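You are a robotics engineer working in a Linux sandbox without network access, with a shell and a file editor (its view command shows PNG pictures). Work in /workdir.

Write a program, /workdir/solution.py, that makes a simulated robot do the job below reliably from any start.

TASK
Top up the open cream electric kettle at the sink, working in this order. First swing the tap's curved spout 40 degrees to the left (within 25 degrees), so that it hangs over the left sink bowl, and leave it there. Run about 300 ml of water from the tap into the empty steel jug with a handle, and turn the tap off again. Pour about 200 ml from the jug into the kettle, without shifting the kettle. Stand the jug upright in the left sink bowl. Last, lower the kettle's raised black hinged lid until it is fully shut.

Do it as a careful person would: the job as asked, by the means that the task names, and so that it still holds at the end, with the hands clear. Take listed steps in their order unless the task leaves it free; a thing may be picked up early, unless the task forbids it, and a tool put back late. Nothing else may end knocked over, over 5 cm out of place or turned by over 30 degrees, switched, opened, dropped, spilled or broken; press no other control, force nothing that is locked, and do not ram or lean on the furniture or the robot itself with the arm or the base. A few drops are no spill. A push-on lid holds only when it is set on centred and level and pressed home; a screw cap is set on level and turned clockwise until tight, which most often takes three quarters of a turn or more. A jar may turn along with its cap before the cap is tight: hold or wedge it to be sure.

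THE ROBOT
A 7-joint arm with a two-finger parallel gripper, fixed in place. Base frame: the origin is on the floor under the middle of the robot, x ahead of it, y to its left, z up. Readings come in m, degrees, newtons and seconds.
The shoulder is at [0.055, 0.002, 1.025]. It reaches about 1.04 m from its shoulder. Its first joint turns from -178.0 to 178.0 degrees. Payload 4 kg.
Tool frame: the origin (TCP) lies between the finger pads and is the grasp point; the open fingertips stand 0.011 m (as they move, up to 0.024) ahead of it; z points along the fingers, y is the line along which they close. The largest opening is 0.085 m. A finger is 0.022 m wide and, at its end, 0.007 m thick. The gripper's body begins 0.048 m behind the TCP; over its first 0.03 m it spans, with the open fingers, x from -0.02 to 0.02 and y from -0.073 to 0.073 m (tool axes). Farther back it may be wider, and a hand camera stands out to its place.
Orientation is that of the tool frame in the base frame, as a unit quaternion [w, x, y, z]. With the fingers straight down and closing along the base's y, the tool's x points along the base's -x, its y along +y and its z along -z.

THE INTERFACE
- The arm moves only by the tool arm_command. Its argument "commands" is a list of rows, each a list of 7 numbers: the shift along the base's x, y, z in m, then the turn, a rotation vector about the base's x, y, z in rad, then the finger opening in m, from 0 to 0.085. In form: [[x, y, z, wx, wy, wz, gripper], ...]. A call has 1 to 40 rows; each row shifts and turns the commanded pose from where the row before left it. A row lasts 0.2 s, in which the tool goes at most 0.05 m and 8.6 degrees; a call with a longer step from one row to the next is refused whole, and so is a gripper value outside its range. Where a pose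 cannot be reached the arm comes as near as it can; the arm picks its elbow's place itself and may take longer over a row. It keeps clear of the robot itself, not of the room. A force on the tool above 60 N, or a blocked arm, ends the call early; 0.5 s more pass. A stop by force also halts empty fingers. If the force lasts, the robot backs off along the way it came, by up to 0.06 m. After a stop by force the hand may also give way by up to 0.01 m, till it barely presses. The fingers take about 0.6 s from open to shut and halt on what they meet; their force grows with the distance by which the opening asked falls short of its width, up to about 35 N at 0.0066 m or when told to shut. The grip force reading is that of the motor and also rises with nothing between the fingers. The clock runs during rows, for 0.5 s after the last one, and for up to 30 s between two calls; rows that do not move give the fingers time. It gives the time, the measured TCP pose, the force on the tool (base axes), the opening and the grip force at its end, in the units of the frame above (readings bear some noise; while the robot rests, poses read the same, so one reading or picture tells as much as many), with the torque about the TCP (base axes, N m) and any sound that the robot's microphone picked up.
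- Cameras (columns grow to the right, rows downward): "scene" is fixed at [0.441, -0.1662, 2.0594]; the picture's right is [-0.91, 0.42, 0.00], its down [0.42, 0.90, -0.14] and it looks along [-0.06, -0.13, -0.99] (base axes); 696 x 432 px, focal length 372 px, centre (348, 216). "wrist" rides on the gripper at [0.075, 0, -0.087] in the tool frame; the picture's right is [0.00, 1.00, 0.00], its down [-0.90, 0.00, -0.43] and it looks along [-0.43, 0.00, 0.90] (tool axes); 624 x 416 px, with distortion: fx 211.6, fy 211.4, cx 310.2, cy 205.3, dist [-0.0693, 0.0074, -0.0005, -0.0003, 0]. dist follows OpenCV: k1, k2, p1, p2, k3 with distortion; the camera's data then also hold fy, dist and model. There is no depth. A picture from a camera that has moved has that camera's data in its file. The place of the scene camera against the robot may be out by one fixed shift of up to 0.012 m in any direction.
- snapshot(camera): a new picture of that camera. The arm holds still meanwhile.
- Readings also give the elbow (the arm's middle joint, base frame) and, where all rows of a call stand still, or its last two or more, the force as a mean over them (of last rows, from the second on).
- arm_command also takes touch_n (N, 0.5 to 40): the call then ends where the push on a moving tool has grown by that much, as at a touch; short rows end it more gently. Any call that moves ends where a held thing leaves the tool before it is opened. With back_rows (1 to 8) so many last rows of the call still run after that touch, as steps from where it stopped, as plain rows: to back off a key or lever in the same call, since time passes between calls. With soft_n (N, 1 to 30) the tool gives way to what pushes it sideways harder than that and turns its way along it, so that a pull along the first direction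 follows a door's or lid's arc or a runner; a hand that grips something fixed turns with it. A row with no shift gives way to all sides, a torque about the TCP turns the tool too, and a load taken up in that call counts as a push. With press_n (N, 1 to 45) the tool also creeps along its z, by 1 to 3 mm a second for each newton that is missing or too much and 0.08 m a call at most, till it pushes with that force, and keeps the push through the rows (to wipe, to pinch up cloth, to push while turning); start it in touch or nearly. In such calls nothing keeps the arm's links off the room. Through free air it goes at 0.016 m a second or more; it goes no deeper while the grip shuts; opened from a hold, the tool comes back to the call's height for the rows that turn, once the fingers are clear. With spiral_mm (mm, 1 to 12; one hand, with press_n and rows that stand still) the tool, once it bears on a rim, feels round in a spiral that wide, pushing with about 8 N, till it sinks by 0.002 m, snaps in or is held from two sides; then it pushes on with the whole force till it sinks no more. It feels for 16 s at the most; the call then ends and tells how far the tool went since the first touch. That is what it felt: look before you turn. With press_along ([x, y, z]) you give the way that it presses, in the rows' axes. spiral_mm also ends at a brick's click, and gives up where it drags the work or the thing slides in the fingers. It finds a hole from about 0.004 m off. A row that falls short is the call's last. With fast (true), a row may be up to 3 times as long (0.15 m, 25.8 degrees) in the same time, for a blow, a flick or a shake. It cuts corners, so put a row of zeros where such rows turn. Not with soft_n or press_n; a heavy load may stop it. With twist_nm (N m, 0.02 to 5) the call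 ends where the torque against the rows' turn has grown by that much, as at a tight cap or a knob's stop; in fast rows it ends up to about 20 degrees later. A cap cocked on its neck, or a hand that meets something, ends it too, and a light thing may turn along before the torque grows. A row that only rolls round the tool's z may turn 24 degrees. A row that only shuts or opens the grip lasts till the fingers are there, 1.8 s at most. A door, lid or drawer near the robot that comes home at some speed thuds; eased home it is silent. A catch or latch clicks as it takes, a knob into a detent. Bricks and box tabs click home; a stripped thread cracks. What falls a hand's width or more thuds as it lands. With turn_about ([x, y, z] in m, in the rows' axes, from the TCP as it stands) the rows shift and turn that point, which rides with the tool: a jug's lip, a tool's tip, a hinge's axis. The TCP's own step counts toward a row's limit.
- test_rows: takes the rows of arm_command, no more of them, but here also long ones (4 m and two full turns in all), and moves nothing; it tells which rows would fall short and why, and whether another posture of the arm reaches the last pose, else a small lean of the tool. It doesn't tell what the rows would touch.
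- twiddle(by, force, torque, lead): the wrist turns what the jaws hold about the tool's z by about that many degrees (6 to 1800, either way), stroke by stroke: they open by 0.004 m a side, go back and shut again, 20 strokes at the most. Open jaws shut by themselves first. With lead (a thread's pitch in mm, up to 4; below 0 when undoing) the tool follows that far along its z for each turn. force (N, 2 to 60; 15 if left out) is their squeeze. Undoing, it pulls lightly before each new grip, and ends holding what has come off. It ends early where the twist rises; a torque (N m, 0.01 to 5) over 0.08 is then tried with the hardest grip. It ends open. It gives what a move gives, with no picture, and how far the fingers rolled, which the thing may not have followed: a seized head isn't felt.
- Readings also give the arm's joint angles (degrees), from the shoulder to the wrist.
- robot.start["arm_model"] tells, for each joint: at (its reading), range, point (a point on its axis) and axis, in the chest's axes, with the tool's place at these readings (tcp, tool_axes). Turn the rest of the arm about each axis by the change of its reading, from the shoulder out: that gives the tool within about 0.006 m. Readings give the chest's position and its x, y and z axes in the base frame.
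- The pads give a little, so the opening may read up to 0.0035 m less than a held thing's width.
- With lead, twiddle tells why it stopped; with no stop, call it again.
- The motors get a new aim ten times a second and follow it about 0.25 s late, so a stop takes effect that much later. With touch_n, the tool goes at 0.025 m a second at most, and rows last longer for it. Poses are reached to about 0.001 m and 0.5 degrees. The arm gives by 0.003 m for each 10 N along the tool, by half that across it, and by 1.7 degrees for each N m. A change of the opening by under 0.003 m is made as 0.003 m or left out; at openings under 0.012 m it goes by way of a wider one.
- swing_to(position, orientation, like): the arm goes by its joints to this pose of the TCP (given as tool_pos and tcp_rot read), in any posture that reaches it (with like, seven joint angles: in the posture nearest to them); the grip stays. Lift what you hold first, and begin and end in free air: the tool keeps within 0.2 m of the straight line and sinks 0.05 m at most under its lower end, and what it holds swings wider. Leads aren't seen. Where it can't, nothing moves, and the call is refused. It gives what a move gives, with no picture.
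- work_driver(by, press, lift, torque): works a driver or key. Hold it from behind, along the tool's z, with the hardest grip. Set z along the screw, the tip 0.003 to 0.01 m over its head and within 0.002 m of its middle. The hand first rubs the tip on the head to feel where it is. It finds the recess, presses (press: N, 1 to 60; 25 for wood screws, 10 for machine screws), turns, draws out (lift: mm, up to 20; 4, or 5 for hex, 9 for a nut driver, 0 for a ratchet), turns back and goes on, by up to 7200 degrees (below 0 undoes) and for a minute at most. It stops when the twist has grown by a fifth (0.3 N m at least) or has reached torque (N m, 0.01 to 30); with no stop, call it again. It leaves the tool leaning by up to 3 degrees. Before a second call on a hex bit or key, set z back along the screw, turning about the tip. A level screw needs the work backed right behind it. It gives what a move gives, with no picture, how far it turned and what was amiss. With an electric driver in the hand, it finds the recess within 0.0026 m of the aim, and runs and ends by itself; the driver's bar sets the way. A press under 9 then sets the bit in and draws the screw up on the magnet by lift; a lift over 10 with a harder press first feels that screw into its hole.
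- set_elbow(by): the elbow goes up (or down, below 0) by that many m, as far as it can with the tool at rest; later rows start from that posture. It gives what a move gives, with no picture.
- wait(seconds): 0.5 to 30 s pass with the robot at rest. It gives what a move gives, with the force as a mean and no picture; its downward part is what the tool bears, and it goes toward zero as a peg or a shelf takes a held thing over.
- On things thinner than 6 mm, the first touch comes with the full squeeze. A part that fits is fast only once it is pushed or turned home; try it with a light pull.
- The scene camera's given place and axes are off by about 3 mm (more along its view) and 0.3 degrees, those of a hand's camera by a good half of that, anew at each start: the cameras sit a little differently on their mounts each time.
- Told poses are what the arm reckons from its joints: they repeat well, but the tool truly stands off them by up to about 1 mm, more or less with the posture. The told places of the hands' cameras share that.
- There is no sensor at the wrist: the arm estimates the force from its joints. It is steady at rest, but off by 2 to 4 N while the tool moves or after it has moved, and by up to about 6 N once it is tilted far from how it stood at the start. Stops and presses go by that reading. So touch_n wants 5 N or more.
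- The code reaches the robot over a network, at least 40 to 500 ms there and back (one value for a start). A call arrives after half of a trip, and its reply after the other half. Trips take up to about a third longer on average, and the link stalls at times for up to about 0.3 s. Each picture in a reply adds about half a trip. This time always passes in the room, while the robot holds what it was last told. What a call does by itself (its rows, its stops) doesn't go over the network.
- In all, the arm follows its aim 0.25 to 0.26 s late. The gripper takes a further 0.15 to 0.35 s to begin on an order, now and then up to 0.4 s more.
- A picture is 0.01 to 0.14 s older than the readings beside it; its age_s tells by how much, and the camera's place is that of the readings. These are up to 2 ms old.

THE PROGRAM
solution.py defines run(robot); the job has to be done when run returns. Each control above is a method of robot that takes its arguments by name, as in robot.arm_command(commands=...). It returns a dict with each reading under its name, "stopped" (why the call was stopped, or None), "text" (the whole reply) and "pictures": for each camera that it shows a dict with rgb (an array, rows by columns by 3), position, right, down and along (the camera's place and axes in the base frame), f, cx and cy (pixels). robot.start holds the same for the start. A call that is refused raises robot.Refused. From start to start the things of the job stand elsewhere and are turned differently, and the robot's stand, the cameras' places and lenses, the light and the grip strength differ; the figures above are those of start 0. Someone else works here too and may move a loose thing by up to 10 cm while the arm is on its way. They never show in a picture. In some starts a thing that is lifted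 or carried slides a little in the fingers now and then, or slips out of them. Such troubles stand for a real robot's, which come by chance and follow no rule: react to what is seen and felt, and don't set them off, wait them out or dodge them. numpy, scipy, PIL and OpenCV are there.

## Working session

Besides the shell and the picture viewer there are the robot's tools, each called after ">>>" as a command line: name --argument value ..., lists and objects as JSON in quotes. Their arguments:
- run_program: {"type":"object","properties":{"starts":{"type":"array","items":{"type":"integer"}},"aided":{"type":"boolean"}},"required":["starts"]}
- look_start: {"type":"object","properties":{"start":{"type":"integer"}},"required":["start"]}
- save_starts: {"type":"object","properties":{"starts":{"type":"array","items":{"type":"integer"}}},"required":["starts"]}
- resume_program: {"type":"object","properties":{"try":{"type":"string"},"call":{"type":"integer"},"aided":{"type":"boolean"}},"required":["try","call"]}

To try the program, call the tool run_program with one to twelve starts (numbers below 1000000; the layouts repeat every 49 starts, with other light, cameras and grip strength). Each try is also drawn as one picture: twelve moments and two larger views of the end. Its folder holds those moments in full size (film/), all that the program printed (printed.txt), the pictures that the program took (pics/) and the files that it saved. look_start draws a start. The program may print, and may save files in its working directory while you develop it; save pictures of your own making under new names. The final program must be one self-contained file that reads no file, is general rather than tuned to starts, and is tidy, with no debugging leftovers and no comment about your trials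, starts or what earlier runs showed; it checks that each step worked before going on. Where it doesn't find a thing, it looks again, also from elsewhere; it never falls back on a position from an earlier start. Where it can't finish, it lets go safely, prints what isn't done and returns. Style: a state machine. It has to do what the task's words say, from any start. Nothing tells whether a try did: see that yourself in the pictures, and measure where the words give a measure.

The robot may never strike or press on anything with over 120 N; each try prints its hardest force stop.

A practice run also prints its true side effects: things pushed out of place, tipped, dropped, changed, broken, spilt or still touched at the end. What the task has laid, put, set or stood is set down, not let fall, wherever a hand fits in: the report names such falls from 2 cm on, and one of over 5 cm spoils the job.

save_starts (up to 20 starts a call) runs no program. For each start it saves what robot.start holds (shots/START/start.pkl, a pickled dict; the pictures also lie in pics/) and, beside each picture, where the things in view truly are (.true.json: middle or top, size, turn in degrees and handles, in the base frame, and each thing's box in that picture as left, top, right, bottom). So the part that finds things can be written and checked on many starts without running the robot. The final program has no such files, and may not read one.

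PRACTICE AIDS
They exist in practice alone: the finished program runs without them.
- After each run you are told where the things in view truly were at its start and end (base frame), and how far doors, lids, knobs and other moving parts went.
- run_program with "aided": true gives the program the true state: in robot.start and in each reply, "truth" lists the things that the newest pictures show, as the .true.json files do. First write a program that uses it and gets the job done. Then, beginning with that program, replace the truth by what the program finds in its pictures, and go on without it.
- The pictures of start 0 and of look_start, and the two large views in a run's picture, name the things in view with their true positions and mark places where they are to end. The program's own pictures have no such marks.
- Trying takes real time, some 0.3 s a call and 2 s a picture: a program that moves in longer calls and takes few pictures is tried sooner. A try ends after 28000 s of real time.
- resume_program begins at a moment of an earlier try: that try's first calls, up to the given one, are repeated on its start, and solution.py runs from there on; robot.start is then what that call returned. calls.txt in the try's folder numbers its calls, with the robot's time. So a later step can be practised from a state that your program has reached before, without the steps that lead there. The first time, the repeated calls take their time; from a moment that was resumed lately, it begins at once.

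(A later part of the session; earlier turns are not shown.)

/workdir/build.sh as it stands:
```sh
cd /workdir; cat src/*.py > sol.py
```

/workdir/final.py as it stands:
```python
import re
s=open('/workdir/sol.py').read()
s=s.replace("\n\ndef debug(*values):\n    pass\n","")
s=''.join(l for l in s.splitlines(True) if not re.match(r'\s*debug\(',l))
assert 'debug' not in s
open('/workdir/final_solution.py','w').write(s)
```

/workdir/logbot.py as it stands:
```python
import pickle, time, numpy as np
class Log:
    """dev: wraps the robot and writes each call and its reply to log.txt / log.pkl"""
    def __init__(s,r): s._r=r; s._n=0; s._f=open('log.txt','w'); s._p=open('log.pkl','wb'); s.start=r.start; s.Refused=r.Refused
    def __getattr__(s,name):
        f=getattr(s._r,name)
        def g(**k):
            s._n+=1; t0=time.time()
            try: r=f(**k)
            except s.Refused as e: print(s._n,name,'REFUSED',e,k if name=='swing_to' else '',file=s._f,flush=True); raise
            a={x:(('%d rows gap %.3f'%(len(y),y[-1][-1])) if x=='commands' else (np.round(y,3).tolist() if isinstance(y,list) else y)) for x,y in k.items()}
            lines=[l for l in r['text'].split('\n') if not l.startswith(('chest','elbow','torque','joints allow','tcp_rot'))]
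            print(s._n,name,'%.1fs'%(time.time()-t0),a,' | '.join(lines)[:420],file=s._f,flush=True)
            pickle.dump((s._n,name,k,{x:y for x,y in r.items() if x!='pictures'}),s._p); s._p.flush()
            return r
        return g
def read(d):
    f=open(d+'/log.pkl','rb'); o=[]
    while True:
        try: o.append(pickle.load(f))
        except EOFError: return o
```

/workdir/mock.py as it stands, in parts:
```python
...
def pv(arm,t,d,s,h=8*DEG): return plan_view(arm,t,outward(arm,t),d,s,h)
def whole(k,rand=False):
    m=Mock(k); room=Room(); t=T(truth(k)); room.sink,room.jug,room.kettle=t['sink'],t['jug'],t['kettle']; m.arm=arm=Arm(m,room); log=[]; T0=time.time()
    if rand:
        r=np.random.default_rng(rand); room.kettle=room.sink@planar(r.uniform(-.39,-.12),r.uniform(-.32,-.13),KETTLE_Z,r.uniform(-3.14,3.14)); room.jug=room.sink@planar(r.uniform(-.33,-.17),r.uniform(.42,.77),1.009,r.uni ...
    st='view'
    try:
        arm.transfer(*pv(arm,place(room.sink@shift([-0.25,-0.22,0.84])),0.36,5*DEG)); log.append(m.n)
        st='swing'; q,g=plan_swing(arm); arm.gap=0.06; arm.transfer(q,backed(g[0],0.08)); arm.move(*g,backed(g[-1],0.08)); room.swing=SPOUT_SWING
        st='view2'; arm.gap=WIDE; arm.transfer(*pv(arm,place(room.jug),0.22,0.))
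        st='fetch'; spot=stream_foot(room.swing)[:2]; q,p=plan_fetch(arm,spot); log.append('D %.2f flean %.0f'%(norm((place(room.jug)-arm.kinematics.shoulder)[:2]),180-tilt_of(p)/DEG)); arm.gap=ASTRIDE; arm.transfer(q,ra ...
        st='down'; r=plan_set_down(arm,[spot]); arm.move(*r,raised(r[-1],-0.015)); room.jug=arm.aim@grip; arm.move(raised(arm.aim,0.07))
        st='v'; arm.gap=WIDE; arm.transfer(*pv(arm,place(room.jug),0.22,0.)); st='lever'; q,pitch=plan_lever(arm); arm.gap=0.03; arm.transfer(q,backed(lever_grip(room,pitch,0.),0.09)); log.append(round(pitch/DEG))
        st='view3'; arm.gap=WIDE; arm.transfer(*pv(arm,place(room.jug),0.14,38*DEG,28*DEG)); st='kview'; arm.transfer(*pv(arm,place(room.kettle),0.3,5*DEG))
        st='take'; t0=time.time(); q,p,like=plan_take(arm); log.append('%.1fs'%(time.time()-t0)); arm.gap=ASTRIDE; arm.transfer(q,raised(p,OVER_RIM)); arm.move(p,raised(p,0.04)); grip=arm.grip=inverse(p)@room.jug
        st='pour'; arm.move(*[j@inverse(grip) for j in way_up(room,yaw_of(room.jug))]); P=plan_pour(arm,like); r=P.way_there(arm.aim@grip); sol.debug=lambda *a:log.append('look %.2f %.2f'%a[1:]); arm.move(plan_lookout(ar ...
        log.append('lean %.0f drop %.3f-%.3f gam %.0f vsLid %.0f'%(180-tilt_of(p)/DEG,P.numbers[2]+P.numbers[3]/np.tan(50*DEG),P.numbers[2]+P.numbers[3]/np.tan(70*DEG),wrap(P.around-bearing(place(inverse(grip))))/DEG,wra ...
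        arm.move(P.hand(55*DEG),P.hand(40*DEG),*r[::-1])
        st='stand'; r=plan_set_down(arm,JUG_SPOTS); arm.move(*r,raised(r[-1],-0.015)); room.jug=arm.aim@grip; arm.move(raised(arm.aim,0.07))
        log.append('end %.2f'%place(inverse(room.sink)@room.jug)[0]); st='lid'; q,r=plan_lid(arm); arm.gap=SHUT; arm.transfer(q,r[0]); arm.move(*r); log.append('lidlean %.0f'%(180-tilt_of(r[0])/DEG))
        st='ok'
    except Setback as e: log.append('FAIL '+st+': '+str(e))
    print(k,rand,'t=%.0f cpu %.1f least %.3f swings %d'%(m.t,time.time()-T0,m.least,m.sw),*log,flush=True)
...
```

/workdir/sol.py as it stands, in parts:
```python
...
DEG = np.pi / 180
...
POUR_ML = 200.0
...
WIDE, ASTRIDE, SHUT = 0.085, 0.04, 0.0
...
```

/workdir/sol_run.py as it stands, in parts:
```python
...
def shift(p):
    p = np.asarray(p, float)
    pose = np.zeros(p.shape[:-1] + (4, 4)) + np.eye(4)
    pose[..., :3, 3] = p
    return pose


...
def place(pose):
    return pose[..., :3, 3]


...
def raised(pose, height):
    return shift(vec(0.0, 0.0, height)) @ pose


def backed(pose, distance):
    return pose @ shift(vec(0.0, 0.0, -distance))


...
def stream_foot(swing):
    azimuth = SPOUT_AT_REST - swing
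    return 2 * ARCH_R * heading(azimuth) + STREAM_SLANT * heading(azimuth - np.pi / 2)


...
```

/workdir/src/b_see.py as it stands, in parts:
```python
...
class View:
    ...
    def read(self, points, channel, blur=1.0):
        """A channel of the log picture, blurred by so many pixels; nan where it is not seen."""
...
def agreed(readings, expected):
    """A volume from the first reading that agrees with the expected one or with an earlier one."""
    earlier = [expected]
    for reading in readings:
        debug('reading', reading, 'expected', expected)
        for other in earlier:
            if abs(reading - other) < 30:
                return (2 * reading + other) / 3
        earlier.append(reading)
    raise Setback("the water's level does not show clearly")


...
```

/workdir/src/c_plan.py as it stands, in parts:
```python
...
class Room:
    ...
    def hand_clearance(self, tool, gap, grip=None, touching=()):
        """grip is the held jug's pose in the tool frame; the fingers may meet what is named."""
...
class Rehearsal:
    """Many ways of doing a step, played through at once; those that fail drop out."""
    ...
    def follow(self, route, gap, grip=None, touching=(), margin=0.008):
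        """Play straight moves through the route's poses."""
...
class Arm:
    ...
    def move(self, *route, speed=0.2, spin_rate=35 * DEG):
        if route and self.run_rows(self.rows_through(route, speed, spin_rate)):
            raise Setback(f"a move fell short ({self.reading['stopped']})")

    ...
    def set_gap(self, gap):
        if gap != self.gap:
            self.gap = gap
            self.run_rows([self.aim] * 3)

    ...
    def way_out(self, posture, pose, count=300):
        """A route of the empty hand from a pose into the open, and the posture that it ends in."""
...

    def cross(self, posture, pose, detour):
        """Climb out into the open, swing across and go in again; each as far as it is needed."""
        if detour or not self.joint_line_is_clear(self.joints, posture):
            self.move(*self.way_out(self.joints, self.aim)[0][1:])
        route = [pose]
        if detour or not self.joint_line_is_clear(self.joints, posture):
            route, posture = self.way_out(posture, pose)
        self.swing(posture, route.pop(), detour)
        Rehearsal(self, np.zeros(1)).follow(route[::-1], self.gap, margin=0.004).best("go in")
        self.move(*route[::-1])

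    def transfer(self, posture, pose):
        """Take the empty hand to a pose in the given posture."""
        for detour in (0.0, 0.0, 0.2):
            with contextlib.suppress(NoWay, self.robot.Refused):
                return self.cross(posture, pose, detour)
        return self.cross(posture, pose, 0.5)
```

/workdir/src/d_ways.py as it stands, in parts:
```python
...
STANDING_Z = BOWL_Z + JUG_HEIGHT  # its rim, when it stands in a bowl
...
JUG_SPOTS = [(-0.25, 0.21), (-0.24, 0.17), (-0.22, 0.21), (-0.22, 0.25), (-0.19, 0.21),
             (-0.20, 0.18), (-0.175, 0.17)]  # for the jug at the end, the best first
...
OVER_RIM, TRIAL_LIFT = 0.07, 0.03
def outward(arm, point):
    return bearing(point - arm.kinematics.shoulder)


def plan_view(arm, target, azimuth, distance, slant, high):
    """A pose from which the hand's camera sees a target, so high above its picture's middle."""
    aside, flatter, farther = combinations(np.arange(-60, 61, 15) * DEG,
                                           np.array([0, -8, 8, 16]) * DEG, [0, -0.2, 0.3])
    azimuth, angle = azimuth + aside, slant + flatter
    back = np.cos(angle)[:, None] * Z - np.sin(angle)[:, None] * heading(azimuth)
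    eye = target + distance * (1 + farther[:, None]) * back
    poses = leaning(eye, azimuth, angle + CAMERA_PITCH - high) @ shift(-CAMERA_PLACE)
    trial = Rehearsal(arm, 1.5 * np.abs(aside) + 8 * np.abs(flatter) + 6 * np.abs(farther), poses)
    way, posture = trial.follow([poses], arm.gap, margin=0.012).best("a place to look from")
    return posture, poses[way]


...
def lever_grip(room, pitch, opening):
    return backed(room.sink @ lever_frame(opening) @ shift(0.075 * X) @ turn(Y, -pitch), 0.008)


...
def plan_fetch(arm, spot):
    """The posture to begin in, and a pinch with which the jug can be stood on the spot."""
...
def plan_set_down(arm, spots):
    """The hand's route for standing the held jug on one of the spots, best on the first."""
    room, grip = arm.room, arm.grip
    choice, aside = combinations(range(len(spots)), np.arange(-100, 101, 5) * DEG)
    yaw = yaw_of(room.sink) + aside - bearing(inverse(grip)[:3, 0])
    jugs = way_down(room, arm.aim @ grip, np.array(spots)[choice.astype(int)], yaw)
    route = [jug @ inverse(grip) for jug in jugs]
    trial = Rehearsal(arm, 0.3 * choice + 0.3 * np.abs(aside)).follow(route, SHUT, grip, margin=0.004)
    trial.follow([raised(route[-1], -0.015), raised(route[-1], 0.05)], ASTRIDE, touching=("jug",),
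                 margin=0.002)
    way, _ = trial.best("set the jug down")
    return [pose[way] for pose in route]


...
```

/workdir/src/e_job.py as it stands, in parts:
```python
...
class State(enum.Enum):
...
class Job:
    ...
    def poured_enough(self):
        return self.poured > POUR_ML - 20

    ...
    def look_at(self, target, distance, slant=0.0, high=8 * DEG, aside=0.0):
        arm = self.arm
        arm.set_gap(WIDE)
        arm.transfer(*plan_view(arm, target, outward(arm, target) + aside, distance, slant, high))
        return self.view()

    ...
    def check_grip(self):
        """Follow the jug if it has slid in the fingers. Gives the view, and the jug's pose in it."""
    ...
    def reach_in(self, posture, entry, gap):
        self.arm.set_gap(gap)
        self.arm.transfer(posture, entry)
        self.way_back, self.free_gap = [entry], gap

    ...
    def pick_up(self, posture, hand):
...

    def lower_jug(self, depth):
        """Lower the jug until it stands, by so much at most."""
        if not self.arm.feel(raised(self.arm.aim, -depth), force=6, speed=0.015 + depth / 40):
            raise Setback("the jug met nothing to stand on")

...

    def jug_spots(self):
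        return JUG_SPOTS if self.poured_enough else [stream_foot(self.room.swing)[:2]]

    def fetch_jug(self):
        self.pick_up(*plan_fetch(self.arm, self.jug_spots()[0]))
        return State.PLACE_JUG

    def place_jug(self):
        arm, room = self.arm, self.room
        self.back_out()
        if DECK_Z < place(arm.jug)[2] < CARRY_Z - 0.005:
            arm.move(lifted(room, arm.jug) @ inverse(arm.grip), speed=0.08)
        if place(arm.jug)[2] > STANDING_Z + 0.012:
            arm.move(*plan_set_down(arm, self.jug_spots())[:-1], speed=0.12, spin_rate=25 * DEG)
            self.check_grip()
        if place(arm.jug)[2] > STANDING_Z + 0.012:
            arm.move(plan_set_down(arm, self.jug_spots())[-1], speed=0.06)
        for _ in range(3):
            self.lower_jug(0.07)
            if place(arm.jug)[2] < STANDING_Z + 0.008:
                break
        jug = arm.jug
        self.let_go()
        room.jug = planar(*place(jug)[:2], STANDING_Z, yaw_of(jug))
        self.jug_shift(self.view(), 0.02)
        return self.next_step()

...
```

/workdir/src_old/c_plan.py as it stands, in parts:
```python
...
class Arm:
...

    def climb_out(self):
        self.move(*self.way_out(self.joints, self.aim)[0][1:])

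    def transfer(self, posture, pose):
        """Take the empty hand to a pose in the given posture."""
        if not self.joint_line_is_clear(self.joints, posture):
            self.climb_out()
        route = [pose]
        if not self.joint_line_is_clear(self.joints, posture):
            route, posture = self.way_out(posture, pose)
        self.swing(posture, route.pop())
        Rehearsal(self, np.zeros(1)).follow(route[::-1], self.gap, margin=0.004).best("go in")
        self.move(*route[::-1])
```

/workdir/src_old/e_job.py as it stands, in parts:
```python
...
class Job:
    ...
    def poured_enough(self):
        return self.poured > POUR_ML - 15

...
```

```bash
cd /workdir; python3 - <<'E'
import re
def sub(f,a,b):
    s=open(f).read(); assert s.count(a)==1,(f,a,s.count(a)); open(f,'w').write(s.replace(a,b))
J='src/e_job.py'; P='src/c_plan.py'; W='src/d_ways.py'; S='src/b_see.py'
sub(J,'''    def jug_spots(self):
        return JUG_SPOTS if self.poured_enough else [stream_foot(self.room.swing)[:2]]

    def fetch_jug(self):
        self.pick_up(*plan_fetch(self.arm, self.jug_spots()[0]))
        return State.PLACE_JUG
''','''    def fetch_jug(self):
        spot = JUG_SPOTS[0] if self.poured_enough else stream_foot(self.room.swing)[:2]
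        self.pick_up(*plan_fetch(self.arm, spot))
        return State.PLACE_JUG
''')
sub(J,'''        if place(arm.jug)[2] > STANDING_Z + 0.012:
            arm.move(*plan_set_down(arm, self.jug_spots())[:-1], speed=0.12, spin_rate=25 * DEG)
            self.check_grip()
        if place(arm.jug)[2] > STANDING_Z + 0.012:
            arm.move(plan_set_down(arm, self.jug_spots())[-1], speed=0.06)
''','''        if place(arm.jug)[2] > STANDING_Z + 0.06:
            arm.move(*self.way_to_stand()[:-1], speed=0.12, spin_rate=25 * DEG)
            self.check_grip()
        if place(arm.jug)[2] > STANDING_Z + 0.012:
            with contextlib.suppress(NoWay):
                arm.move(self.way_to_stand()[-1], speed=0.06)
''')
sub(J,'''    def lower_jug(self, depth):''','''    def way_to_stand(self):
        """Up to the pour the jug is best stood under the spout; else anywhere in the left bowl."""
        if not self.poured_enough:
            with contextlib.suppress(NoWay):
                return plan_set_down(self.arm, [stream_foot(self.room.swing)[:2]])
        return plan_set_down(self.arm, JUG_SPOTS)

    def lower_jug(self, depth):''')
sub(W,'''    trial = Rehearsal(arm, 0.3 * choice + 0.3 * np.abs(aside)).follow(route, SHUT, grip, margin=0.004)
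''','''    trial = Rehearsal(arm, 0.3 * choice + 0.3 * np.abs(aside))
    trial.follow(route[:1], SHUT, grip, margin=min(room.hand_clearance(arm.aim, SHUT, grip) - 0.001, 0.004))
    trial.follow(route[1:], SHUT, grip, margin=0.004)
''')
sub(J,'''        arm.set_gap(WIDE)
        arm.transfer(*plan_view(arm, target, outward(arm, target) + aside, distance, slant, high))
''','''        arm.transfer(*plan_view(arm, target, outward(arm, target) + aside, distance, slant, high), WIDE)
''')
sub(W,"trial.follow([poses], arm.gap, margin=0.012)","trial.follow([poses], WIDE, margin=0.012)")
sub(J,'''        self.arm.set_gap(gap)
        self.arm.transfer(posture, entry)
''','''        self.arm.transfer(posture, entry, gap)
''')
sub(P,'''    def cross(self, posture, pose, detour):''','''    def climb_out(self):
        self.move(*self.way_out(self.joints, self.aim)[0][1:])

    def cross(self, posture, pose, detour):''')
sub(P,'''            self.move(*self.way_out(self.joints, self.aim)[0][1:])
        route = [pose]''','''            self.climb_out()
        route = [pose]''')
sub(P,'''    def transfer(self, posture, pose):
        """Take the empty hand to a pose in the given posture."""
''','''    def transfer(self, posture, pose, gap):
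        """Take the empty hand to a pose in the given posture, with its fingers so far apart."""
        if any(self.room.hand_clearance(self.aim, between) < 0.006
               for between in np.linspace(self.gap, gap, 4) if between != self.gap):
            self.climb_out()
        self.set_gap(gap)
''')
sub(J,"return self.poured > POUR_ML - 20","return self.poured > POUR_ML - 15")
sub(S,"return (2 * reading + other) / 3","return 0.8 * reading + 0.2 * other")
s=open('mock.py').read()
s=s.replace("arm.gap=0.06; arm.transfer(q,backed(g[0],0.08))","arm.transfer(q,backed(g[0],0.08),0.06)")
s=re.sub(r"arm\.gap=WIDE; arm\.transfer\((\*pv\([^;]*?\))\)(?=;|\n)",r"arm.transfer(\1,WIDE)",s)
s=s.replace("arm.transfer(*pv(arm,place(room.sink@shift([-0.25,-0.22,0.84])),0.36,5*DEG))","arm.transfer(*pv(arm,place(room.sink@shift([-0.25,-0.22,0.84])),0.36,5*DEG),WIDE)")
s=s.replace("arm.transfer(*pv(arm,place(room.kettle),0.3,5*DEG))","arm.transfer(*pv(arm,place(room.kettle),0.3,5*DEG),WIDE)")
s=s.replace("arm.gap=ASTRIDE; arm.transfer(q,raised(p,OVER_RIM))","arm.transfer(q,raised(p,OVER_RIM),ASTRIDE)")
s=s.replace("arm.gap=0.03; arm.transfer(q,backed(lever_grip(room,pitch,0.),0.09))","arm.transfer(q,backed(lever_grip(room,pitch,0.),0.09),0.03)")
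s=s.replace("arm.gap=SHUT; arm.transfer(q,r[0])","arm.transfer(q,r[0],SHUT)")
open('mock.py','w').write(s)
E
grep -n "transfer" mock.py | cut -c1-260; sh build.sh; export OMP_NUM_THREADS=1 OPENBLAS_NUM_THREADS=1; (python3 mock.py "range(0,49,4)" > v/m1.txt &  python3 mock.py "range(2,49,4)" > v/m2.txt; wait); cat v/m1.txt v/m2.txt | cut -c1-220
```

```text
36:        arm.transfer(*pv(arm,place(room.sink@shift([-0.25,-0.22,0.84])),0.36,5*DEG),WIDE); log.append(m.n)
37:        st='swing'; q,g=plan_swing(arm); arm.transfer(q,backed(g[0],0.08),0.06); arm.move(*g,backed(g[-1],0.08)); room.swing=SPOUT_SWING
38:        st='view2'; arm.transfer(*pv(arm,place(room.jug),0.22,0.),WIDE)
39:        st='fetch'; spot=stream_foot(room.swing)[:2]; q,p=plan_fetch(arm,spot); log.append('D %.2f flean %.0f'%(norm((place(room.jug)-arm.kinematics.shoulder)[:2]),180-tilt_of(p)/DEG)); arm.transfer(q,raised(p,OVER_RIM),ASTRIDE); grip=inverse(p)@room.jug; a
41:        st='v'; arm.transfer(*pv(arm,place(room.jug),0.22,0.),WIDE); st='lever'; q,pitch=plan_lever(arm); arm.transfer(q,backed(lever_grip(room,pitch,0.),0.09),0.03); log.append(round(pitch/DEG))
42:        st='view3'; arm.transfer(*pv(arm,place(room.jug),0.14,38*DEG,28*DEG),WIDE); st='kview'; arm.transfer(*pv(arm,place(room.kettle),0.3,5*DEG),WIDE)
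43:        st='take'; t0=time.time(); q,p,like=plan_take(arm); log.append('%.1fs'%(time.time()-t0)); arm.transfer(q,raised(p,OVER_RIM),ASTRIDE); arm.move(p,raised(p,0.04)); grip=arm.grip=inverse(p)@room.jug
48:        log.append('end %.2f'%place(inverse(room.sink)@room.jug)[0]); st='lid'; q,r=plan_lid(arm); arm.transfer(q,r[0],SHUT); arm.move(*r); log.append('lidlean %.0f'%(180-tilt_of(r[0])/DEG))
0 False t=110 cpu 22.1 least 0.025 swings 16 2 D 0.66 flean 15 25 3.7s look 0.00 0.07 lean 17 drop 0.063-0.034 gam 158 vsLid -59 [-107.   75.  -18.   36.  -53.  105.   51.] end -0.25 lidlean 24
4 False t=109 cpu 24.5 least 0.025 swings 14 2 D 0.63 flean 15 25 6.9s look 0.00 0.09 lean 17 drop 0.076-0.040 gam 150 vsLid -44 [ -28.   62.   61.  123.  -14.  -48. -103.] end -0.24 lidlean 0
8 False t=107 cpu 19.4 least 0.026 swings 13 2 D 0.72 flean 18 25 4.7s look 0.00 0.06 lean 17 drop 0.080-0.040 gam -177 vsLid 47 [-111.   52.  -45.  109.    2.  -40.  116.] end -0.25 lidlean 2
12 False t=115 cpu 23.4 least 0.025 swings 17 3 D 0.63 flean 15 25 7.7s look 0.00 0.06 lean 17 drop 0.133-0.114 gam -97 vsLid -73 [-100.   32.    4.   96.  -68.   63.  -52.] end -0.24 lidlean 0
16 False t=109 cpu 18.8 least 0.026 swings 15 2 D 0.77 flean 22 25 6.1s look 0.00 0.07 lean 17 drop 0.088-0.052 gam 120 vsLid -46 [-36.  48.  53.  99.  40.  19.  49.] end -0.25 lidlean 3
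20 False t=109 cpu 27.4 least 0.025 swings 16 3 D 0.61 flean 15 25 5.3s look 0.00 0.06 lean 17 drop 0.105-0.082 gam 173 vsLid 32 [-129.   73.  -79.   91.  -44.   -9.   37.] end -0.24 lidlean 6
24 False t=110 cpu 24.9 least 0.025 swings 17 3 D 0.59 flean 15 25 5.4s look 0.00 0.08 lean 15 drop 0.082-0.061 gam -156 vsLid 52 [-114.   53.  -33.   78.  -64.   36.    4.] end -0.24 lidlean 3
28 False t=105 cpu 19.8 least 0.025 swings 14 2 D 0.70 flean 15 25 4.9s look 0.00 0.07 lean 17 drop 0.073-0.037 gam -151 vsLid 53 [-29.  55.  40. 109.  84.  48. -99.] end -0.25 lidlean 2
32 False t=109 cpu 18.1 least 0.026 swings 15 2 D 0.73 flean 18 15 4.5s look 0.00 0.09 lean 15 drop 0.115-0.096 gam 126 vsLid 47 [-130.   76.  -74.  100.    6.  -33.   31.] end -0.24 lidlean 5
36 False t=108 cpu 17.3 least 0.025 swings 14 1 D 0.67 flean 15 25 4.3s look 0.00 0.06 lean 15 drop 0.116-0.087 gam 155 vsLid 45 [-41.  43. -14. 104.  -3. -45. -51.] end -0.24 lidlean 3
40 False t=106 cpu 17.2 least 0.026 swings 14 2 D 0.75 flean 18 25 4.0s look 0.00 0.08 lean 17 drop 0.077-0.051 gam 162 vsLid 41 [-40.  50.  39.  90.  52.  52. -18.] end -0.25 lidlean 10
44 False t=118 cpu 15.7 least 0.026 swings 18 2 D 0.74 flean 18 25 2.3s look 0.00 0.08 lean 20 drop 0.128-0.109 gam -139 vsLid 22 [-44.  71.  47.  51.  44.  74. -60.] end -0.25 lidlean 20
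48 False t=104 cpu 20.2 least 0.026 swings 15 3 D 0.78 flean 22 25 7.1s look 0.00 0.06 lean 17 drop 0.078-0.056 gam -113 vsLid 32 [-96.  58. -10.  55. -50.  78. -45.] end -0.24 lidlean 3
2 False t=111 cpu 19.5 least 0.026 swings 15 2 D 0.68 flean 18 25 2.8s look 0.00 0.08 lean 20 drop 0.103-0.084 gam 167 vsLid -13 [-102.   70.  -34.   42.  -49.   71.   31.] end -0.25 lidlean 18
6 False t=107 cpu 22.0 least 0.026 swings 14 2 D 0.67 flean 18 25 7.4s look 0.00 0.09 lean 17 drop 0.062-0.039 gam 170 vsLid -34 [-62.  42.  19. 117.  -8. -51. -85.] end -0.24 lidlean 4
10 False t=112 cpu 20.2 least 0.026 swings 16 2 D 0.78 flean 26 25 5.5s look 0.00 0.07 lean 17 drop 0.073-0.043 gam -172 vsLid -46 [-99.  64. -22.  55. -57.  67.  17.] end -0.25 lidlean 24
14 False t=107 cpu 18.0 least 0.026 swings 15 2 D 0.76 flean 22 25 4.3s look 0.00 0.07 lean 17 drop 0.104-0.085 gam -164 vsLid -37 [-47.  49.  48. 105.   2. -38.  33.] end -0.25 lidlean 1
18 False t=107 cpu 17.7 least 0.014 swings 17 3 D 0.82 flean 36 25 4.2s look 0.00 0.06 lean 17 drop 0.096-0.074 gam 175 vsLid -12 [-57.  43.  15.  99. -11. -34. -83.] end -0.24 lidlean 4
22 False t=105 cpu 23.4 least 0.025 swings 14 2 D 0.67 flean 15 25 5.5s look 0.00 0.07 lean 17 drop 0.124-0.103 gam 121 vsLid 51 [-74.  49.   1.  99.  -2. -55. -29.] end -0.24 lidlean 10
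26 False t=109 cpu 21.4 least 0.025 swings 15 2 D 0.68 flean 15 25 5.3s look 0.00 0.06 lean 17 drop 0.132-0.113 gam -164 vsLid -65 [-115.   44.  -46.   96.  -80.   22.   26.] end -0.24 lidlean 2
30 False t=114 cpu 22.8 least 0.025 swings 15 2 D 0.62 flean 15 25 4.8s look 0.00 0.08 lean 17 drop 0.094-0.075 gam 153 vsLid -13 [-107.   70.  -22.   44.  -60.   83.   51.] end -0.25 lidlean 13
34 False t=111 cpu 26.9 least 0.025 swings 16 2 D 0.61 flean 15 25 5.8s look 0.00 0.07 lean 15 drop 0.118-0.093 gam 155 vsLid 49 [  22.   72.   87.  116.   20.   -3. -155.] end -0.24 lidlean 1
38 False t=110 cpu 18.7 least 0.026 swings 15 2 D 0.74 flean 18 25 5.4s look 0.00 0.07 lean 17 drop 0.120-0.091 gam 154 vsLid 47 [-139.   65.  -73.  120.   -1.  -42.    1.] end -0.24 lidlean 1
42 False t=117 cpu 17.6 least 0.026 swings 16 2 D 0.72 flean 18 25 5.4s look 0.08 0.19 lean 15 drop 0.112-0.093 gam -98 vsLid 47 [-32.  41.  61. 111.  44.  21.  87.] end -0.25 lidlean 4
46 False t=110 cpu 18.0 least 0.025 swings 16 2 D 0.69 flean 15 25 3.6s look 0.00 0.07 lean 20 drop 0.156-0.125 gam -167 vsLid -22 [-89.  60.  -8.  42. -61.  91.   7.] end -0.25 lidlean 21
```

```bash
cd /workdir; python3 - <<'E'
def sub(f,a,b):
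    s=open(f).read(); assert s.count(a)==1,(f,a,s.count(a)); open(f,'w').write(s.replace(a,b))
J='src/e_job.py'
sub(J,'''        if place(arm.jug)[2] > STANDING_Z + 0.06:
            arm.move(*self.way_to_stand()[:-1], speed=0.12, spin_rate=25 * DEG)
            self.check_grip()
        if place(arm.jug)[2] > STANDING_Z + 0.012:
            with contextlib.suppress(NoWay):
                arm.move(self.way_to_stand()[-1], speed=0.06)
''','''        try:
            self.bring_jug_low()
        except NoWay:
            if place(arm.jug)[2] > STANDING_Z + 0.06:
                raise
''')
sub(J,'''    def lower_jug(self, depth):''','''    def bring_jug_low(self):
        """Bring the jug to just over its spot, minding how it sits in the fingers by then."""
        arm = self.arm
        if place(arm.jug)[2] > STANDING_Z + 0.012:
            arm.move(*self.way_to_stand()[:-1], speed=0.12, spin_rate=25 * DEG)
            self.check_grip()
        if place(arm.jug)[2] > STANDING_Z + 0.012:
            arm.move(self.way_to_stand()[-1], speed=0.06)

    def lower_jug(self, depth):''')
E
sh build.sh; cp sol.py sol_run.py; cp solution.py dev_solution.py; python3 final.py; cp final_solution.py solution.py; python3 -c "import solution"; python3 -m pyflakes solution.py 2>&1 | head
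```

```text
python3.13: No module named pyflakes
```

>>> run_program --starts '[253,300,301,302]'

```text
start 253: the program ran to its end; ended at 318 s after 118 calls; force stops 0; side effects: none; picture: runs/026_start253/film.png
truly, at the start (base frame, m): tap spout middle [0.46, -0.513, 1.193], turned to 0.0 degrees (shut 0.0, open 75.0); steel jug middle [0.761, 0.064, 0.96], turned -32.0 degrees; kettle middle [0.26, -0.6, 0.743], turned 50.0 degrees; left sink bowl top [0.474, -0.24, 0.645], turned -135.0 degrees; kettle lid middle [0.273, -0.583, 0.901], turned to 81.8 degrees (shut 0.0, open 82.0); drain tray middle [0.866, -0.002, 0.923], turned -130.0 degrees; teal tongs arm middle [0.834, -0.206, 1.047], turned to -3.0 degrees (shut -3.0, open 4.0)
truly, at the end (base frame, m): tap spout middle [0.521, -0.492, 1.193], turned to -39.9 degrees (shut 0.0, open 75.0); steel jug middle [0.488, -0.242, 0.695], turned -85.0 degrees; kettle middle [0.26, -0.6, 0.743], turned 50.0 degrees; left sink bowl top [0.474, -0.24, 0.645], turned -135.0 degrees; kettle lid middle [0.241, -0.621, 0.844], turned to -0.0 degrees (shut 0.0, open 82.0); tap lever middle [0.476, -0.57, 0.967], turned to -0.0 degrees (shut 0.0, open 50.0); washing-up liquid bottle middle [0.499, -0.684, 1.01], turned -129.0 degrees; bottle cap middle [0.499, -0.684, 1.13], turned -129.0 degrees; spray head middle [0.526, -0.363, 1.056], turned to 10.0 degrees (shut 0.0, open 30.0); kettle switch middle [0.349, -0.643, 0.667], turned to 0.0 degrees (shut 0.0, open 14.0)
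truly, parts that move: tap spout turns from 0 (shut) to 75 (open) degrees: 0 at the start, -39.9 to 0.2 on the way, -39.9 at the end; kettle lid turns from 0 (shut) to 82 (open) degrees: 81.8 at the start, -0 to 81.8 on the way, -0 at the end; teal tongs arm turns from -3 (shut) to 4 (open) degrees: -3 at the start, -3 to -3 on the way, -3 at the end; spray head turns from 0 (shut) to 30 (open) degrees: 10 at the start, 10 to 10 on the way, 10 at the end; tap lever turns from 0 (shut) to 50 (open) degrees: 0 at the start, 0 to 0.1 on the way, -0 at the end; tongs arm turns from 0 (shut) to 20 (open) degrees: -0 at the start, -0 to -0 on the way, -0 at the end; kettle switch turns from 0 (shut) to 14 (open) degrees: 0 at the start, 0 to 0 on the way, 0 at the end
Ran about 292 ml and poured about 193 ml.
The job is done.

start 300: the program ran to its end; ended at 339 s after 119 calls; force stops 0; side effects: none; picture: runs/026_start300/film.png
truly, at the start (base frame, m): tap spout middle [0.495, -0.549, 1.193], turned to 0.0 degrees (shut 0.0, open 75.0); steel jug middle [0.723, -0.072, 0.96], turned -55.0 degrees; kettle middle [0.12, -0.598, 0.743], turned 146.0 degrees; left sink bowl top [0.509, -0.276, 0.645], turned -135.0 degrees; kettle lid middle [0.101, -0.586, 0.901], turned to 81.8 degrees (shut 0.0, open 82.0)
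truly, at the end (base frame, m): tap spout middle [0.557, -0.528, 1.193], turned to -40.4 degrees (shut 0.0, open 75.0); steel jug middle [0.517, -0.286, 0.695], turned -39.0 degrees; kettle middle [0.12, -0.598, 0.743], turned 146.0 degrees; kettle lid middle [0.143, -0.614, 0.844], turned to -0.0 degrees (shut 0.0, open 82.0); kettle switch middle [0.153, -0.504, 0.667], turned to 0.0 degrees (shut 0.0, open 14.0); tap lever middle [0.511, -0.606, 0.967], turned to -0.0 degrees (shut 0.0, open 50.0); washing-up liquid bottle middle [0.53, -0.724, 1.01], turned -129.0 degrees; bottle cap middle [0.53, -0.724, 1.13], turned -129.0 degrees
truly, parts that move: tap spout turns from 0 (shut) to 75 (open) degrees: 0 at the start, -40.4 to 0 on the way, -40.4 at the end; kettle lid turns from 0 (shut) to 82 (open) degrees: 81.8 at the start, -0 to 81.8 on the way, -0 at the end; spray head turns from 0 (shut) to 30 (open) degrees: 10 at the start, 10 to 10 on the way, 10 at the end; tap lever turns from 0 (shut) to 50 (open) degrees: 0 at the start, 0 to 0.1 on the way, -0 at the end; teal tongs arm turns from -3 (shut) to 4 (open) degrees: -3 at the start, -3 to -3 on the way, -3 at the end; tongs arm turns from 0 (shut) to 20 (open) degrees: -0 at the start, -0 to -0 on the way, -0 at the end; kettle switch turns from 0 (shut) to 14 (open) degrees: 0 at the start, 0 to 0 on the way, 0 at the end
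Ran about 295 ml and poured about 197 ml.
The job is done.

start 301: the program ran to its end; ended at 345 s after 114 calls; force stops 0; side effects: none; picture: runs/026_start301/film.png
truly, at the start (base frame, m): tap spout middle [0.495, -0.62, 1.193], turned to 0.0 degrees (shut 0.0, open 75.0); steel jug middle [0.744, -0.065, 0.96], turned -60.0 degrees; kettle middle [0.253, -0.662, 0.743], turned -63.0 degrees; left sink bowl top [0.509, -0.346, 0.645], turned -135.0 degrees; kettle lid middle [0.264, -0.681, 0.901], turned to 81.8 degrees (shut 0.0, open 82.0)
truly, at the end (base frame, m): tap spout middle [0.555, -0.598, 1.193], turned to -39.4 degrees (shut 0.0, open 75.0); steel jug middle [0.511, -0.356, 0.695], turned -34.0 degrees; kettle middle [0.253, -0.662, 0.743], turned -63.0 degrees; left sink bowl top [0.509, -0.346, 0.645], turned -135.0 degrees; kettle lid middle [0.241, -0.636, 0.844], turned to -0.0 degrees (shut 0.0, open 82.0); tap lever middle [0.511, -0.676, 0.967], turned to -0.0 degrees (shut 0.0, open 50.0); spray head middle [0.559, -0.469, 1.056], turned to 10.0 degrees (shut 0.0, open 30.0); washing-up liquid bottle middle [0.477, -0.848, 1.01], turned -129.0 degrees; bottle cap middle [0.477, -0.848, 1.13], turned -129.0 degrees; kettle switch middle [0.179, -0.727, 0.667], turned to 0.0 degrees (shut 0.0, open 14.0)
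truly, parts that move: tap spout turns from 0 (shut) to 75 (open) degrees: 0 at the start, -39.4 to 0.3 on the way, -39.4 at the end; kettle lid turns from 0 (shut) to 82 (open) degrees: 81.8 at the start, -0 to 81.8 on the way, -0 at the end; spray head turns from 0 (shut) to 30 (open) degrees: 10 at the start, 10 to 10 on the way, 10 at the end; teal tongs arm turns from -3 (shut) to 4 (open) degrees: -3 at the start, -3 to -3 on the way, -3 at the end; tap lever turns from 0 (shut) to 50 (open) degrees: 0 at the start, 0 to 0.1 on the way, -0 at the end; tongs arm turns from 0 (shut) to 20 (open) degrees: -0 at the start, -0 to -0 on the way, -0 at the end; kettle switch turns from 0 (shut) to 14 (open) degrees: 0 at the start, 0 to 0 on the way, 0 at the end
Ran about 293 ml and poured about 202 ml.
The job is done.

start 302: the program ran to its end; ended at 320 s after 122 calls; force stops 0; side effects: none; picture: runs/026_start302/film.png
truly, at the start (base frame, m): tap spout middle [0.46, -0.513, 1.193], turned to 0.0 degrees (shut 0.0, open 75.0); steel jug middle [0.761, 0.064, 0.96], turned -32.0 degrees; kettle middle [0.26, -0.6, 0.743], turned 50.0 degrees; left sink bowl top [0.474, -0.24, 0.645], turned -135.0 degrees; kettle lid middle [0.273, -0.583, 0.901], turned to 81.8 degrees (shut 0.0, open 82.0); drain tray middle [0.866, -0.002, 0.923], turned -130.0 degrees; teal tongs arm middle [0.834, -0.206, 1.047], turned to -3.0 degrees (shut -3.0, open 4.0)
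truly, at the end (base frame, m): tap spout middle [0.521, -0.492, 1.193], turned to -39.9 degrees (shut 0.0, open 75.0); steel jug middle [0.488, -0.245, 0.695], turned -82.0 degrees; kettle middle [0.26, -0.6, 0.743], turned 50.0 degrees; left sink bowl top [0.474, -0.24, 0.645], turned -135.0 degrees; kettle lid middle [0.241, -0.621, 0.844], turned to -0.0 degrees (shut 0.0, open 82.0); tap lever middle [0.476, -0.57, 0.967], turned to -0.0 degrees (shut 0.0, open 50.0); washing-up liquid bottle middle [0.499, -0.684, 1.01], turned -129.0 degrees; bottle cap middle [0.499, -0.684, 1.13], turned -129.0 degrees; spray head middle [0.526, -0.363, 1.056], turned to 10.0 degrees (shut 0.0, open 30.0); kettle switch middle [0.349, -0.643, 0.667], turned to 0.0 degrees (shut 0.0, open 14.0)
truly, parts that move: tap spout turns from 0 (shut) to 75 (open) degrees: 0 at the start, -39.9 to 0 on the way, -39.9 at the end; kettle lid turns from 0 (shut) to 82 (open) degrees: 81.8 at the start, -0 to 81.8 on the way, -0 at the end; teal tongs arm turns from -3 (shut) to 4 (open) degrees: -3 at the start, -3 to -3 on the way, -3 at the end; tongs arm turns from 0 (shut) to 20 (open) degrees: -0 at the start, -0 to -0 on the way, -0 at the end; spray head turns from 0 (shut) to 30 (open) degrees: 10 at the start, 10 to 10 on the way, 10 at the end; tap lever turns from 0 (shut) to 50 (open) degrees: 0 at the start, 0 to 0 on the way, -0 at the end; kettle switch turns from 0 (shut) to 14 (open) degrees: 0 at the start, 0 to 0 on the way, 0 at the end
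Ran about 297 ml and poured about 194 ml.
The job is done.
```

```bash
cd /workdir; cat > t20.py <<'E'
from logbot import read
import glob,numpy as np
for r in sorted(glob.glob('runs/02[345]_start*')):
    L=read(r); o=[]
    for a,b in zip(L,L[1:]):
        if a[1]=='arm_command' and b[1]=='arm_command' and 'touch_n' not in b[2] and len(b[2]['commands'])>3 and not b[3]['stopped']:
            o.append(b[3]['time']-a[3]['time']-0.2*len(b[2]['commands'])-0.5)
    print(r[-12:],np.round(o,2))
E
python3 t20.py; grep -n "lever\|tap" runs/025_start210/dbg.txt | head; grep -B3 -A8 "'3[0-9] rows gap 0.000'\|'40 rows gap 0.000'" runs/025_start210/log.txt | sed -n 1,60p | cut -c1-260
```

```text
023_start204 [0.2 0.2 0.3 0.6 0.3 0.6 0.3 0.6 0.3 0.8 0.2 1.5 0.3 0.6 0.3]
023_start205 [0.2 0.1 0.1 0.4 0.1 0.3 0.1 0.8 1.  0.6 0.2 0.7 0.7 0.1 1.4 0.2 0.5 0.1]
023_start206 [0.2 0.2 0.1 0.4 0.2 0.5 0.1 1.1 0.2 0.7 0.3 1.5 0.2 0.6 0.8 0.2 0.6]
024_start207 [0.2 0.1]
024_start208 [0.4 0.4 0.4 0.7 0.6 0.7 0.5 0.8 0.5 1.  0.9 2.  0.5 1.  0.4]
024_start209 [0.2 0.1 0.1 0.5 0.2 0.9 0.2 0.5 0.1 0.7 0.2 0.1 0.7 0.6 0.2 1.5 0.2 0.6
 0.2]
024_start211 [0.3 0.3 0.4 0.7 0.3 0.6 0.3 0.7 0.3 0.9 0.3 2.1 0.3 0.8 0.2]
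024_start214 [0.1 0.1 0.1 0.5 0.1 0.4 0.1 0.6 0.1 0.5 0.6 0.1 1.8 0.1 0.7 0.1]
024_start231 [0.2 0.3 0.2 0.5 0.3 0.5 0.2 0.8 0.3 0.7 0.3 1.8 0.2 0.8 0.2]
025_start207 [0.3 0.1 0.2 0.2 0.4 0.1 0.6 1.3 0.1 0.6 0.4 0.1 1.8 0.1 0.7 0.4 0.1]
025_start210 [0.2 0.1 0.1 0.2 0.4 0.1 0.6 0.3 0.5 0.2 1.8 0.3 0.7 0.5 0.3]
025_start212 [ 0.1 -0.   0.3  0.1  0.4  0.3  0.4 -0.   0.4  0.   1.7  0.1  0.5  0.4
  0.1]
025_start213 [0.3 0.3 0.3 0.3 0.6 0.3 0.6 0.3 0.7 0.4 0.3 0.7 0.6 0.3 2.3 0.3 0.7 0.5
 0.3]
025_start253 [0.3 0.1 0.1 0.  0.1]
27:== shut_tap call 43 t=109 in_jug 0 poured 0 flow 38.0 swing 39.8
36:== shut_tap call 60 t=151 in_jug 184 poured 0 flow 34.6 swing 39.8
25 snapshot 1.7s {'camera': 'wrist'} taken
26 arm_command 6.8s {'commands': '8 rows gap 0.000'} time: 62.6 | tool_pos: [0.8018, 0.0294, 1.0883] | force: [-0.2, -1.8, -2.9] | finger_gap: 0.0072 | gripper_force: 30.6 | joint angles: [0.5, 50.3, -1.1, 24.6, -2.6, 83.2, 9.0]
27 snapshot 1.8s {'camera': 'wrist'} taken
28 arm_command 21.6s {'commands': '38 rows gap 0.000'} time: 71.8 | tool_pos: [0.6142, -0.4311, 0.7637] | force: [-1.4, -1.6, -0.5] | finger_gap: 0.0064 | gripper_force: 30.8 | joint angles: [-31.9, 56.5, 9.0, 74.8, -8.3, 27.5, -2.9]
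29 snapshot 2.7s {'camera': 'wrist'} taken
30 arm_command 5.8s {'commands': '5 rows gap 0.000'} time: 74.3 | tool_pos: [0.6144, -0.4323, 0.7362] | force: [-1.0, -3.6, -0.8] | finger_gap: 0.0064 | gripper_force: 30.6 | joint angles: [-29.2, 61.2, 12.6, 68.6, -7.3, 33.9, -6.4]
31 arm_command 5.9s {'commands': '23 rows gap 0.000', 'touch_n': 6} time: 76.5 | tool_pos: [0.6138, -0.4322, 0.724] | force: [-0.4, -4.2, -1.7] | finger_gap: 0.0064 | gripper_force: 30.7 | joint angles: [-29.3, 62.2, 12.4, 68.8, -7.4, 32.6, -6.4] | stopped in 
32 arm_command 3.9s {'commands': '3 rows gap 0.040'} time: 78.3 | tool_pos: [0.6138, -0.4323, 0.724] | force: [-0.2, -3.6, 1.5] | mean force: [-0.15, -3.85, 0.81] | finger_gap: 0.04 | gripper_force: 0.0 | joint angles: [-29.3, 62.3, 12.4, 68.8, -7.4, 32.7, -6.
33 arm_command 4.1s {'commands': '6 rows gap 0.040'} time: 80.2 | tool_pos: [0.6136, -0.4319, 0.7941] | force: [0.4, -1.4, -0.9] | finger_gap: 0.04 | gripper_force: 0.0 | joint angles: [-29.0, 56.0, 13.1, 68.0, -6.6, 39.6, -6.3]
34 snapshot 1.7s {'camera': 'wrist'} taken
35 arm_command 3.2s {'commands': '3 rows gap 0.030'} time: 82.2 | tool_pos: [0.6136, -0.432, 0.7937] | force: [0.4, -1.3, -0.9] | mean force: [0.41, -1.33, -0.92] | finger_gap: 0.03 | gripper_force: 0.1 | joint angles: [-29.0, 56.1, 13.1, 68.0, -6.6, 39.6, -6.
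36 arm_command 5.2s {'commands': '12 rows gap 0.030'} time: 85.5 | tool_pos: [0.5304, -0.343, 1.0677] | force: [-1.9, -1.5, -1.5] | finger_gap: 0.03 | gripper_force: 0.1 | joint angles: [-21.7, 25.6, 17.5, 73.0, -1.5, 65.1, -8.6]
--
40 arm_command 7.5s {'commands': '21 rows gap 0.030', 'touch_n': 10} time: 99.5 | tool_pos: [0.4972, -0.7142, 1.0212] | force: [1.2, -1.7, -0.6] | finger_gap: 0.03 | gripper_force: 0.1 | joint angles: [-77.6, 64.4, -0.4, 40.5, -74.5, 64.6, 56.8]
41 arm_command 3.5s {'commands': '3 rows gap 0.000'} time: 101.1 | tool_pos: [0.4964, -0.7149, 1.0203] | force: [1.0, -4.9, 0.1] | mean force: [0.88, -3.77, -0.15] | finger_gap: 0.01 | gripper_force: 30.7 | joint angles: [-77.7, 64.7, -0.4, 40.3, -74.6, 64.7, 
42 snapshot 1.5s {'camera': 'scene'} taken
43 arm_command 35.0s {'commands': '33 rows gap 0.000'} time: 108.7 | tool_pos: [0.4963, -0.7149, 1.0204] | force: [-1.0, -8.2, -1.5] | finger_gap: 0.01 | gripper_force: 30.8 | joint angles: [-77.2, 64.1, 0.8, 41.6, -76.4, 64.5, 57.9]
44 arm_command 4.9s {'commands': '7 rows gap 0.000', 'touch_n': 6} time: 110.2 | tool_pos: [0.4963, -0.7148, 1.0203] | force: [-4.6, -6.7, -0.9] | finger_gap: 0.01 | gripper_force: 31.1 | joint angles: [-77.1, 64.0, 0.9, 41.6, -76.2, 64.4, 57.9] | stopped in r
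45 arm_command 3.1s {'commands': '3 rows gap 0.030'} time: 111.8 | tool_pos: [0.4964, -0.7147, 1.0204] | force: [-2.5, -3.0, -0.5] | mean force: [-3.36, -3.98, -1.09] | finger_gap: 0.0304 | gripper_force: 0.1 | joint angles: [-77.0, 63.8, 1.0, 41.9, -76.0, 64.
46 arm_command 3.0s {'commands': '7 rows gap 0.030'} time: 113.8 | tool_pos: [0.4129, -0.6998, 1.0513] | force: [-0.4, -2.7, -1.0] | finger_gap: 0.0304 | gripper_force: 0.0 | joint angles: [-84.2, 57.0, 0.2, 51.2, -75.0, 69.5, 62.7]
47 arm_command 2.4s {'commands': '3 rows gap 0.085'} time: 115.7 | tool_pos: [0.4131, -0.6999, 1.0509] | force: [-0.3, -2.6, -1.1] | mean force: [-0.35, -2.63, -1.06] | finger_gap: 0.0848 | gripper_force: 0.0 | joint angles: [-84.1, 57.0, 0.2, 51.1, -75.0, 69.
48 swing_to 6.7s {'position': [0.45, -0.461, 0.991], 'orientation': [0.018, 0.876, -0.414, 0.246], 'like': [-56.117, 26.258, 0.142, 89.978, -19.801, 39.577, 18.286]} time: 120.1 | tool_pos: [0.4496, -0.4606, 0.9915] | force: [-0.4, -3.1, -1.1] | finger_gap: 0.
49 swing_to 2.7s {'position': [0.475, -0.391, 1.063], 'orientation': [0.11, 0.888, -0.343, 0.284], 'like': [-45.644, 13.767, -2.086, 98.462, -0.772, 32.29, 2.091]} time: 121.8 | tool_pos: [0.4742, -0.3912, 1.0635] | force: [-0.3, -4.3, -0.3] | finger_gap: 0.08
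50 arm_command 5.5s {'commands': '11 rows gap 0.085'} time: 124.7 | tool_pos: [0.5033, -0.4047, 0.7398] | force: [-1.6, -1.5, 1.7] | finger_gap: 0.0848 | gripper_force: 0.0 | joint angles: [-43.1, 50.6, -0.5, 111.7, 0.4, -17.7, 0.3]
51 snapshot 1.5s {'camera': 'wrist'} taken
--
138 swing_to 3.2s {'position': [-0.022, -0.752, 1.119], 'orientation': [-0.398, -0.576, 0.691, -0.179], 'like': [-86.255, 32.616, 2.27, 69.95, 37.455, 35.479, -35.411]} time: 366.5 | tool_pos: [-0.022, -0.7521, 1.1188] | force: [-1.3, -1.7, 1.3] | finger_gap: 
139 swing_to 3.8s {'position': [0.183, -0.565, 0.982], 'orientation': [-0.018, -0.654, 0.756, -0.019], 'like': [-77.44, 37.422, -0.007, 65.1, 0.806, 74.572, -20.981]} time: 369.3 | tool_pos: [0.1833, -0.5644, 0.9821] | force: [-2.1, -2.9, -0.1] | finger_gap: 0
140 snapshot 1.3s {'camera': 'wrist'} taken
141 arm_command 14.2s {'commands': '40 rows gap 0.000', 'touch_n': 12} time: 379.3 | tool_pos: [0.2204, -0.6679, 0.9113] | force: [-0.7, 0.0, -0.9] | finger_gap: 0.0 | gripper_force: 25.1 | joint angles: [-75.5, 58.3, 2.8, 36.4, -1.7, 82.5, -21.3] | heard: cli
142 arm_command 5.2s {'commands': '7 rows gap 0.000', 'touch_n': 12} time: 381.4 | tool_pos: [0.226, -0.6835, 0.8861] | force: [-0.4, -0.7, -0.6] | finger_gap: 0.0 | gripper_force: 24.8 | joint angles: [-75.4, 62.7, 3.0, 31.3, -1.9, 83.2, -21.5]
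143 arm_command 5.6s {'commands': '17 rows gap 0.000', 'touch_n': 7} time: 384.1 | tool_pos: [0.226, -0.6836, 0.8727] | force: [-0.9, -1.8, 2.1] | finger_gap: 0.0 | gripper_force: 24.5 | joint angles: [-75.4, 63.1, 3.1, 32.9, -2.0, 81.2, -21.4] | stopped in ro
144 arm_command 4.9s {'commands': '8 rows gap 0.000'} time: 386.5 | tool_pos: [0.2266, -0.6833, 0.9733] | force: [0.3, -2.5, -0.7] | finger_gap: 0.0 | gripper_force: 24.9 | joint angles: [-75.9, 66.2, 3.7, 7.4, -2.7, 103.4, -21.9]
145 arm_command 3.3s {'commands': '3 rows gap 0.085'} time: 388.7 | tool_pos: [0.2259, -0.6831, 0.9726] | force: [0.7, -3.1, 0.1] | mean force: [0.7, -3.19, 0.09] | finger_gap: 0.0852 | gripper_force: 0.1 | joint angles: [-75.9, 66.3, 3.7, 7.4, -2.7, 103.4, -2
146 swing_to 6.0s {'position': [0.181, -0.625, 1.031], 'orientation': [0.124, 0.759, -0.621, 0.151], 'like': [-79.327, 30.254, -0.121, 72.887, -0.222, 54.357, 0.728]} time: 392.5 | tool_pos: [0.1811, -0.6244, 1.0314] | force: [0.7, -1.5, -0.4] | finger_gap: 0.
147 snapshot 1.6s {'camera': 'wrist'} taken
```

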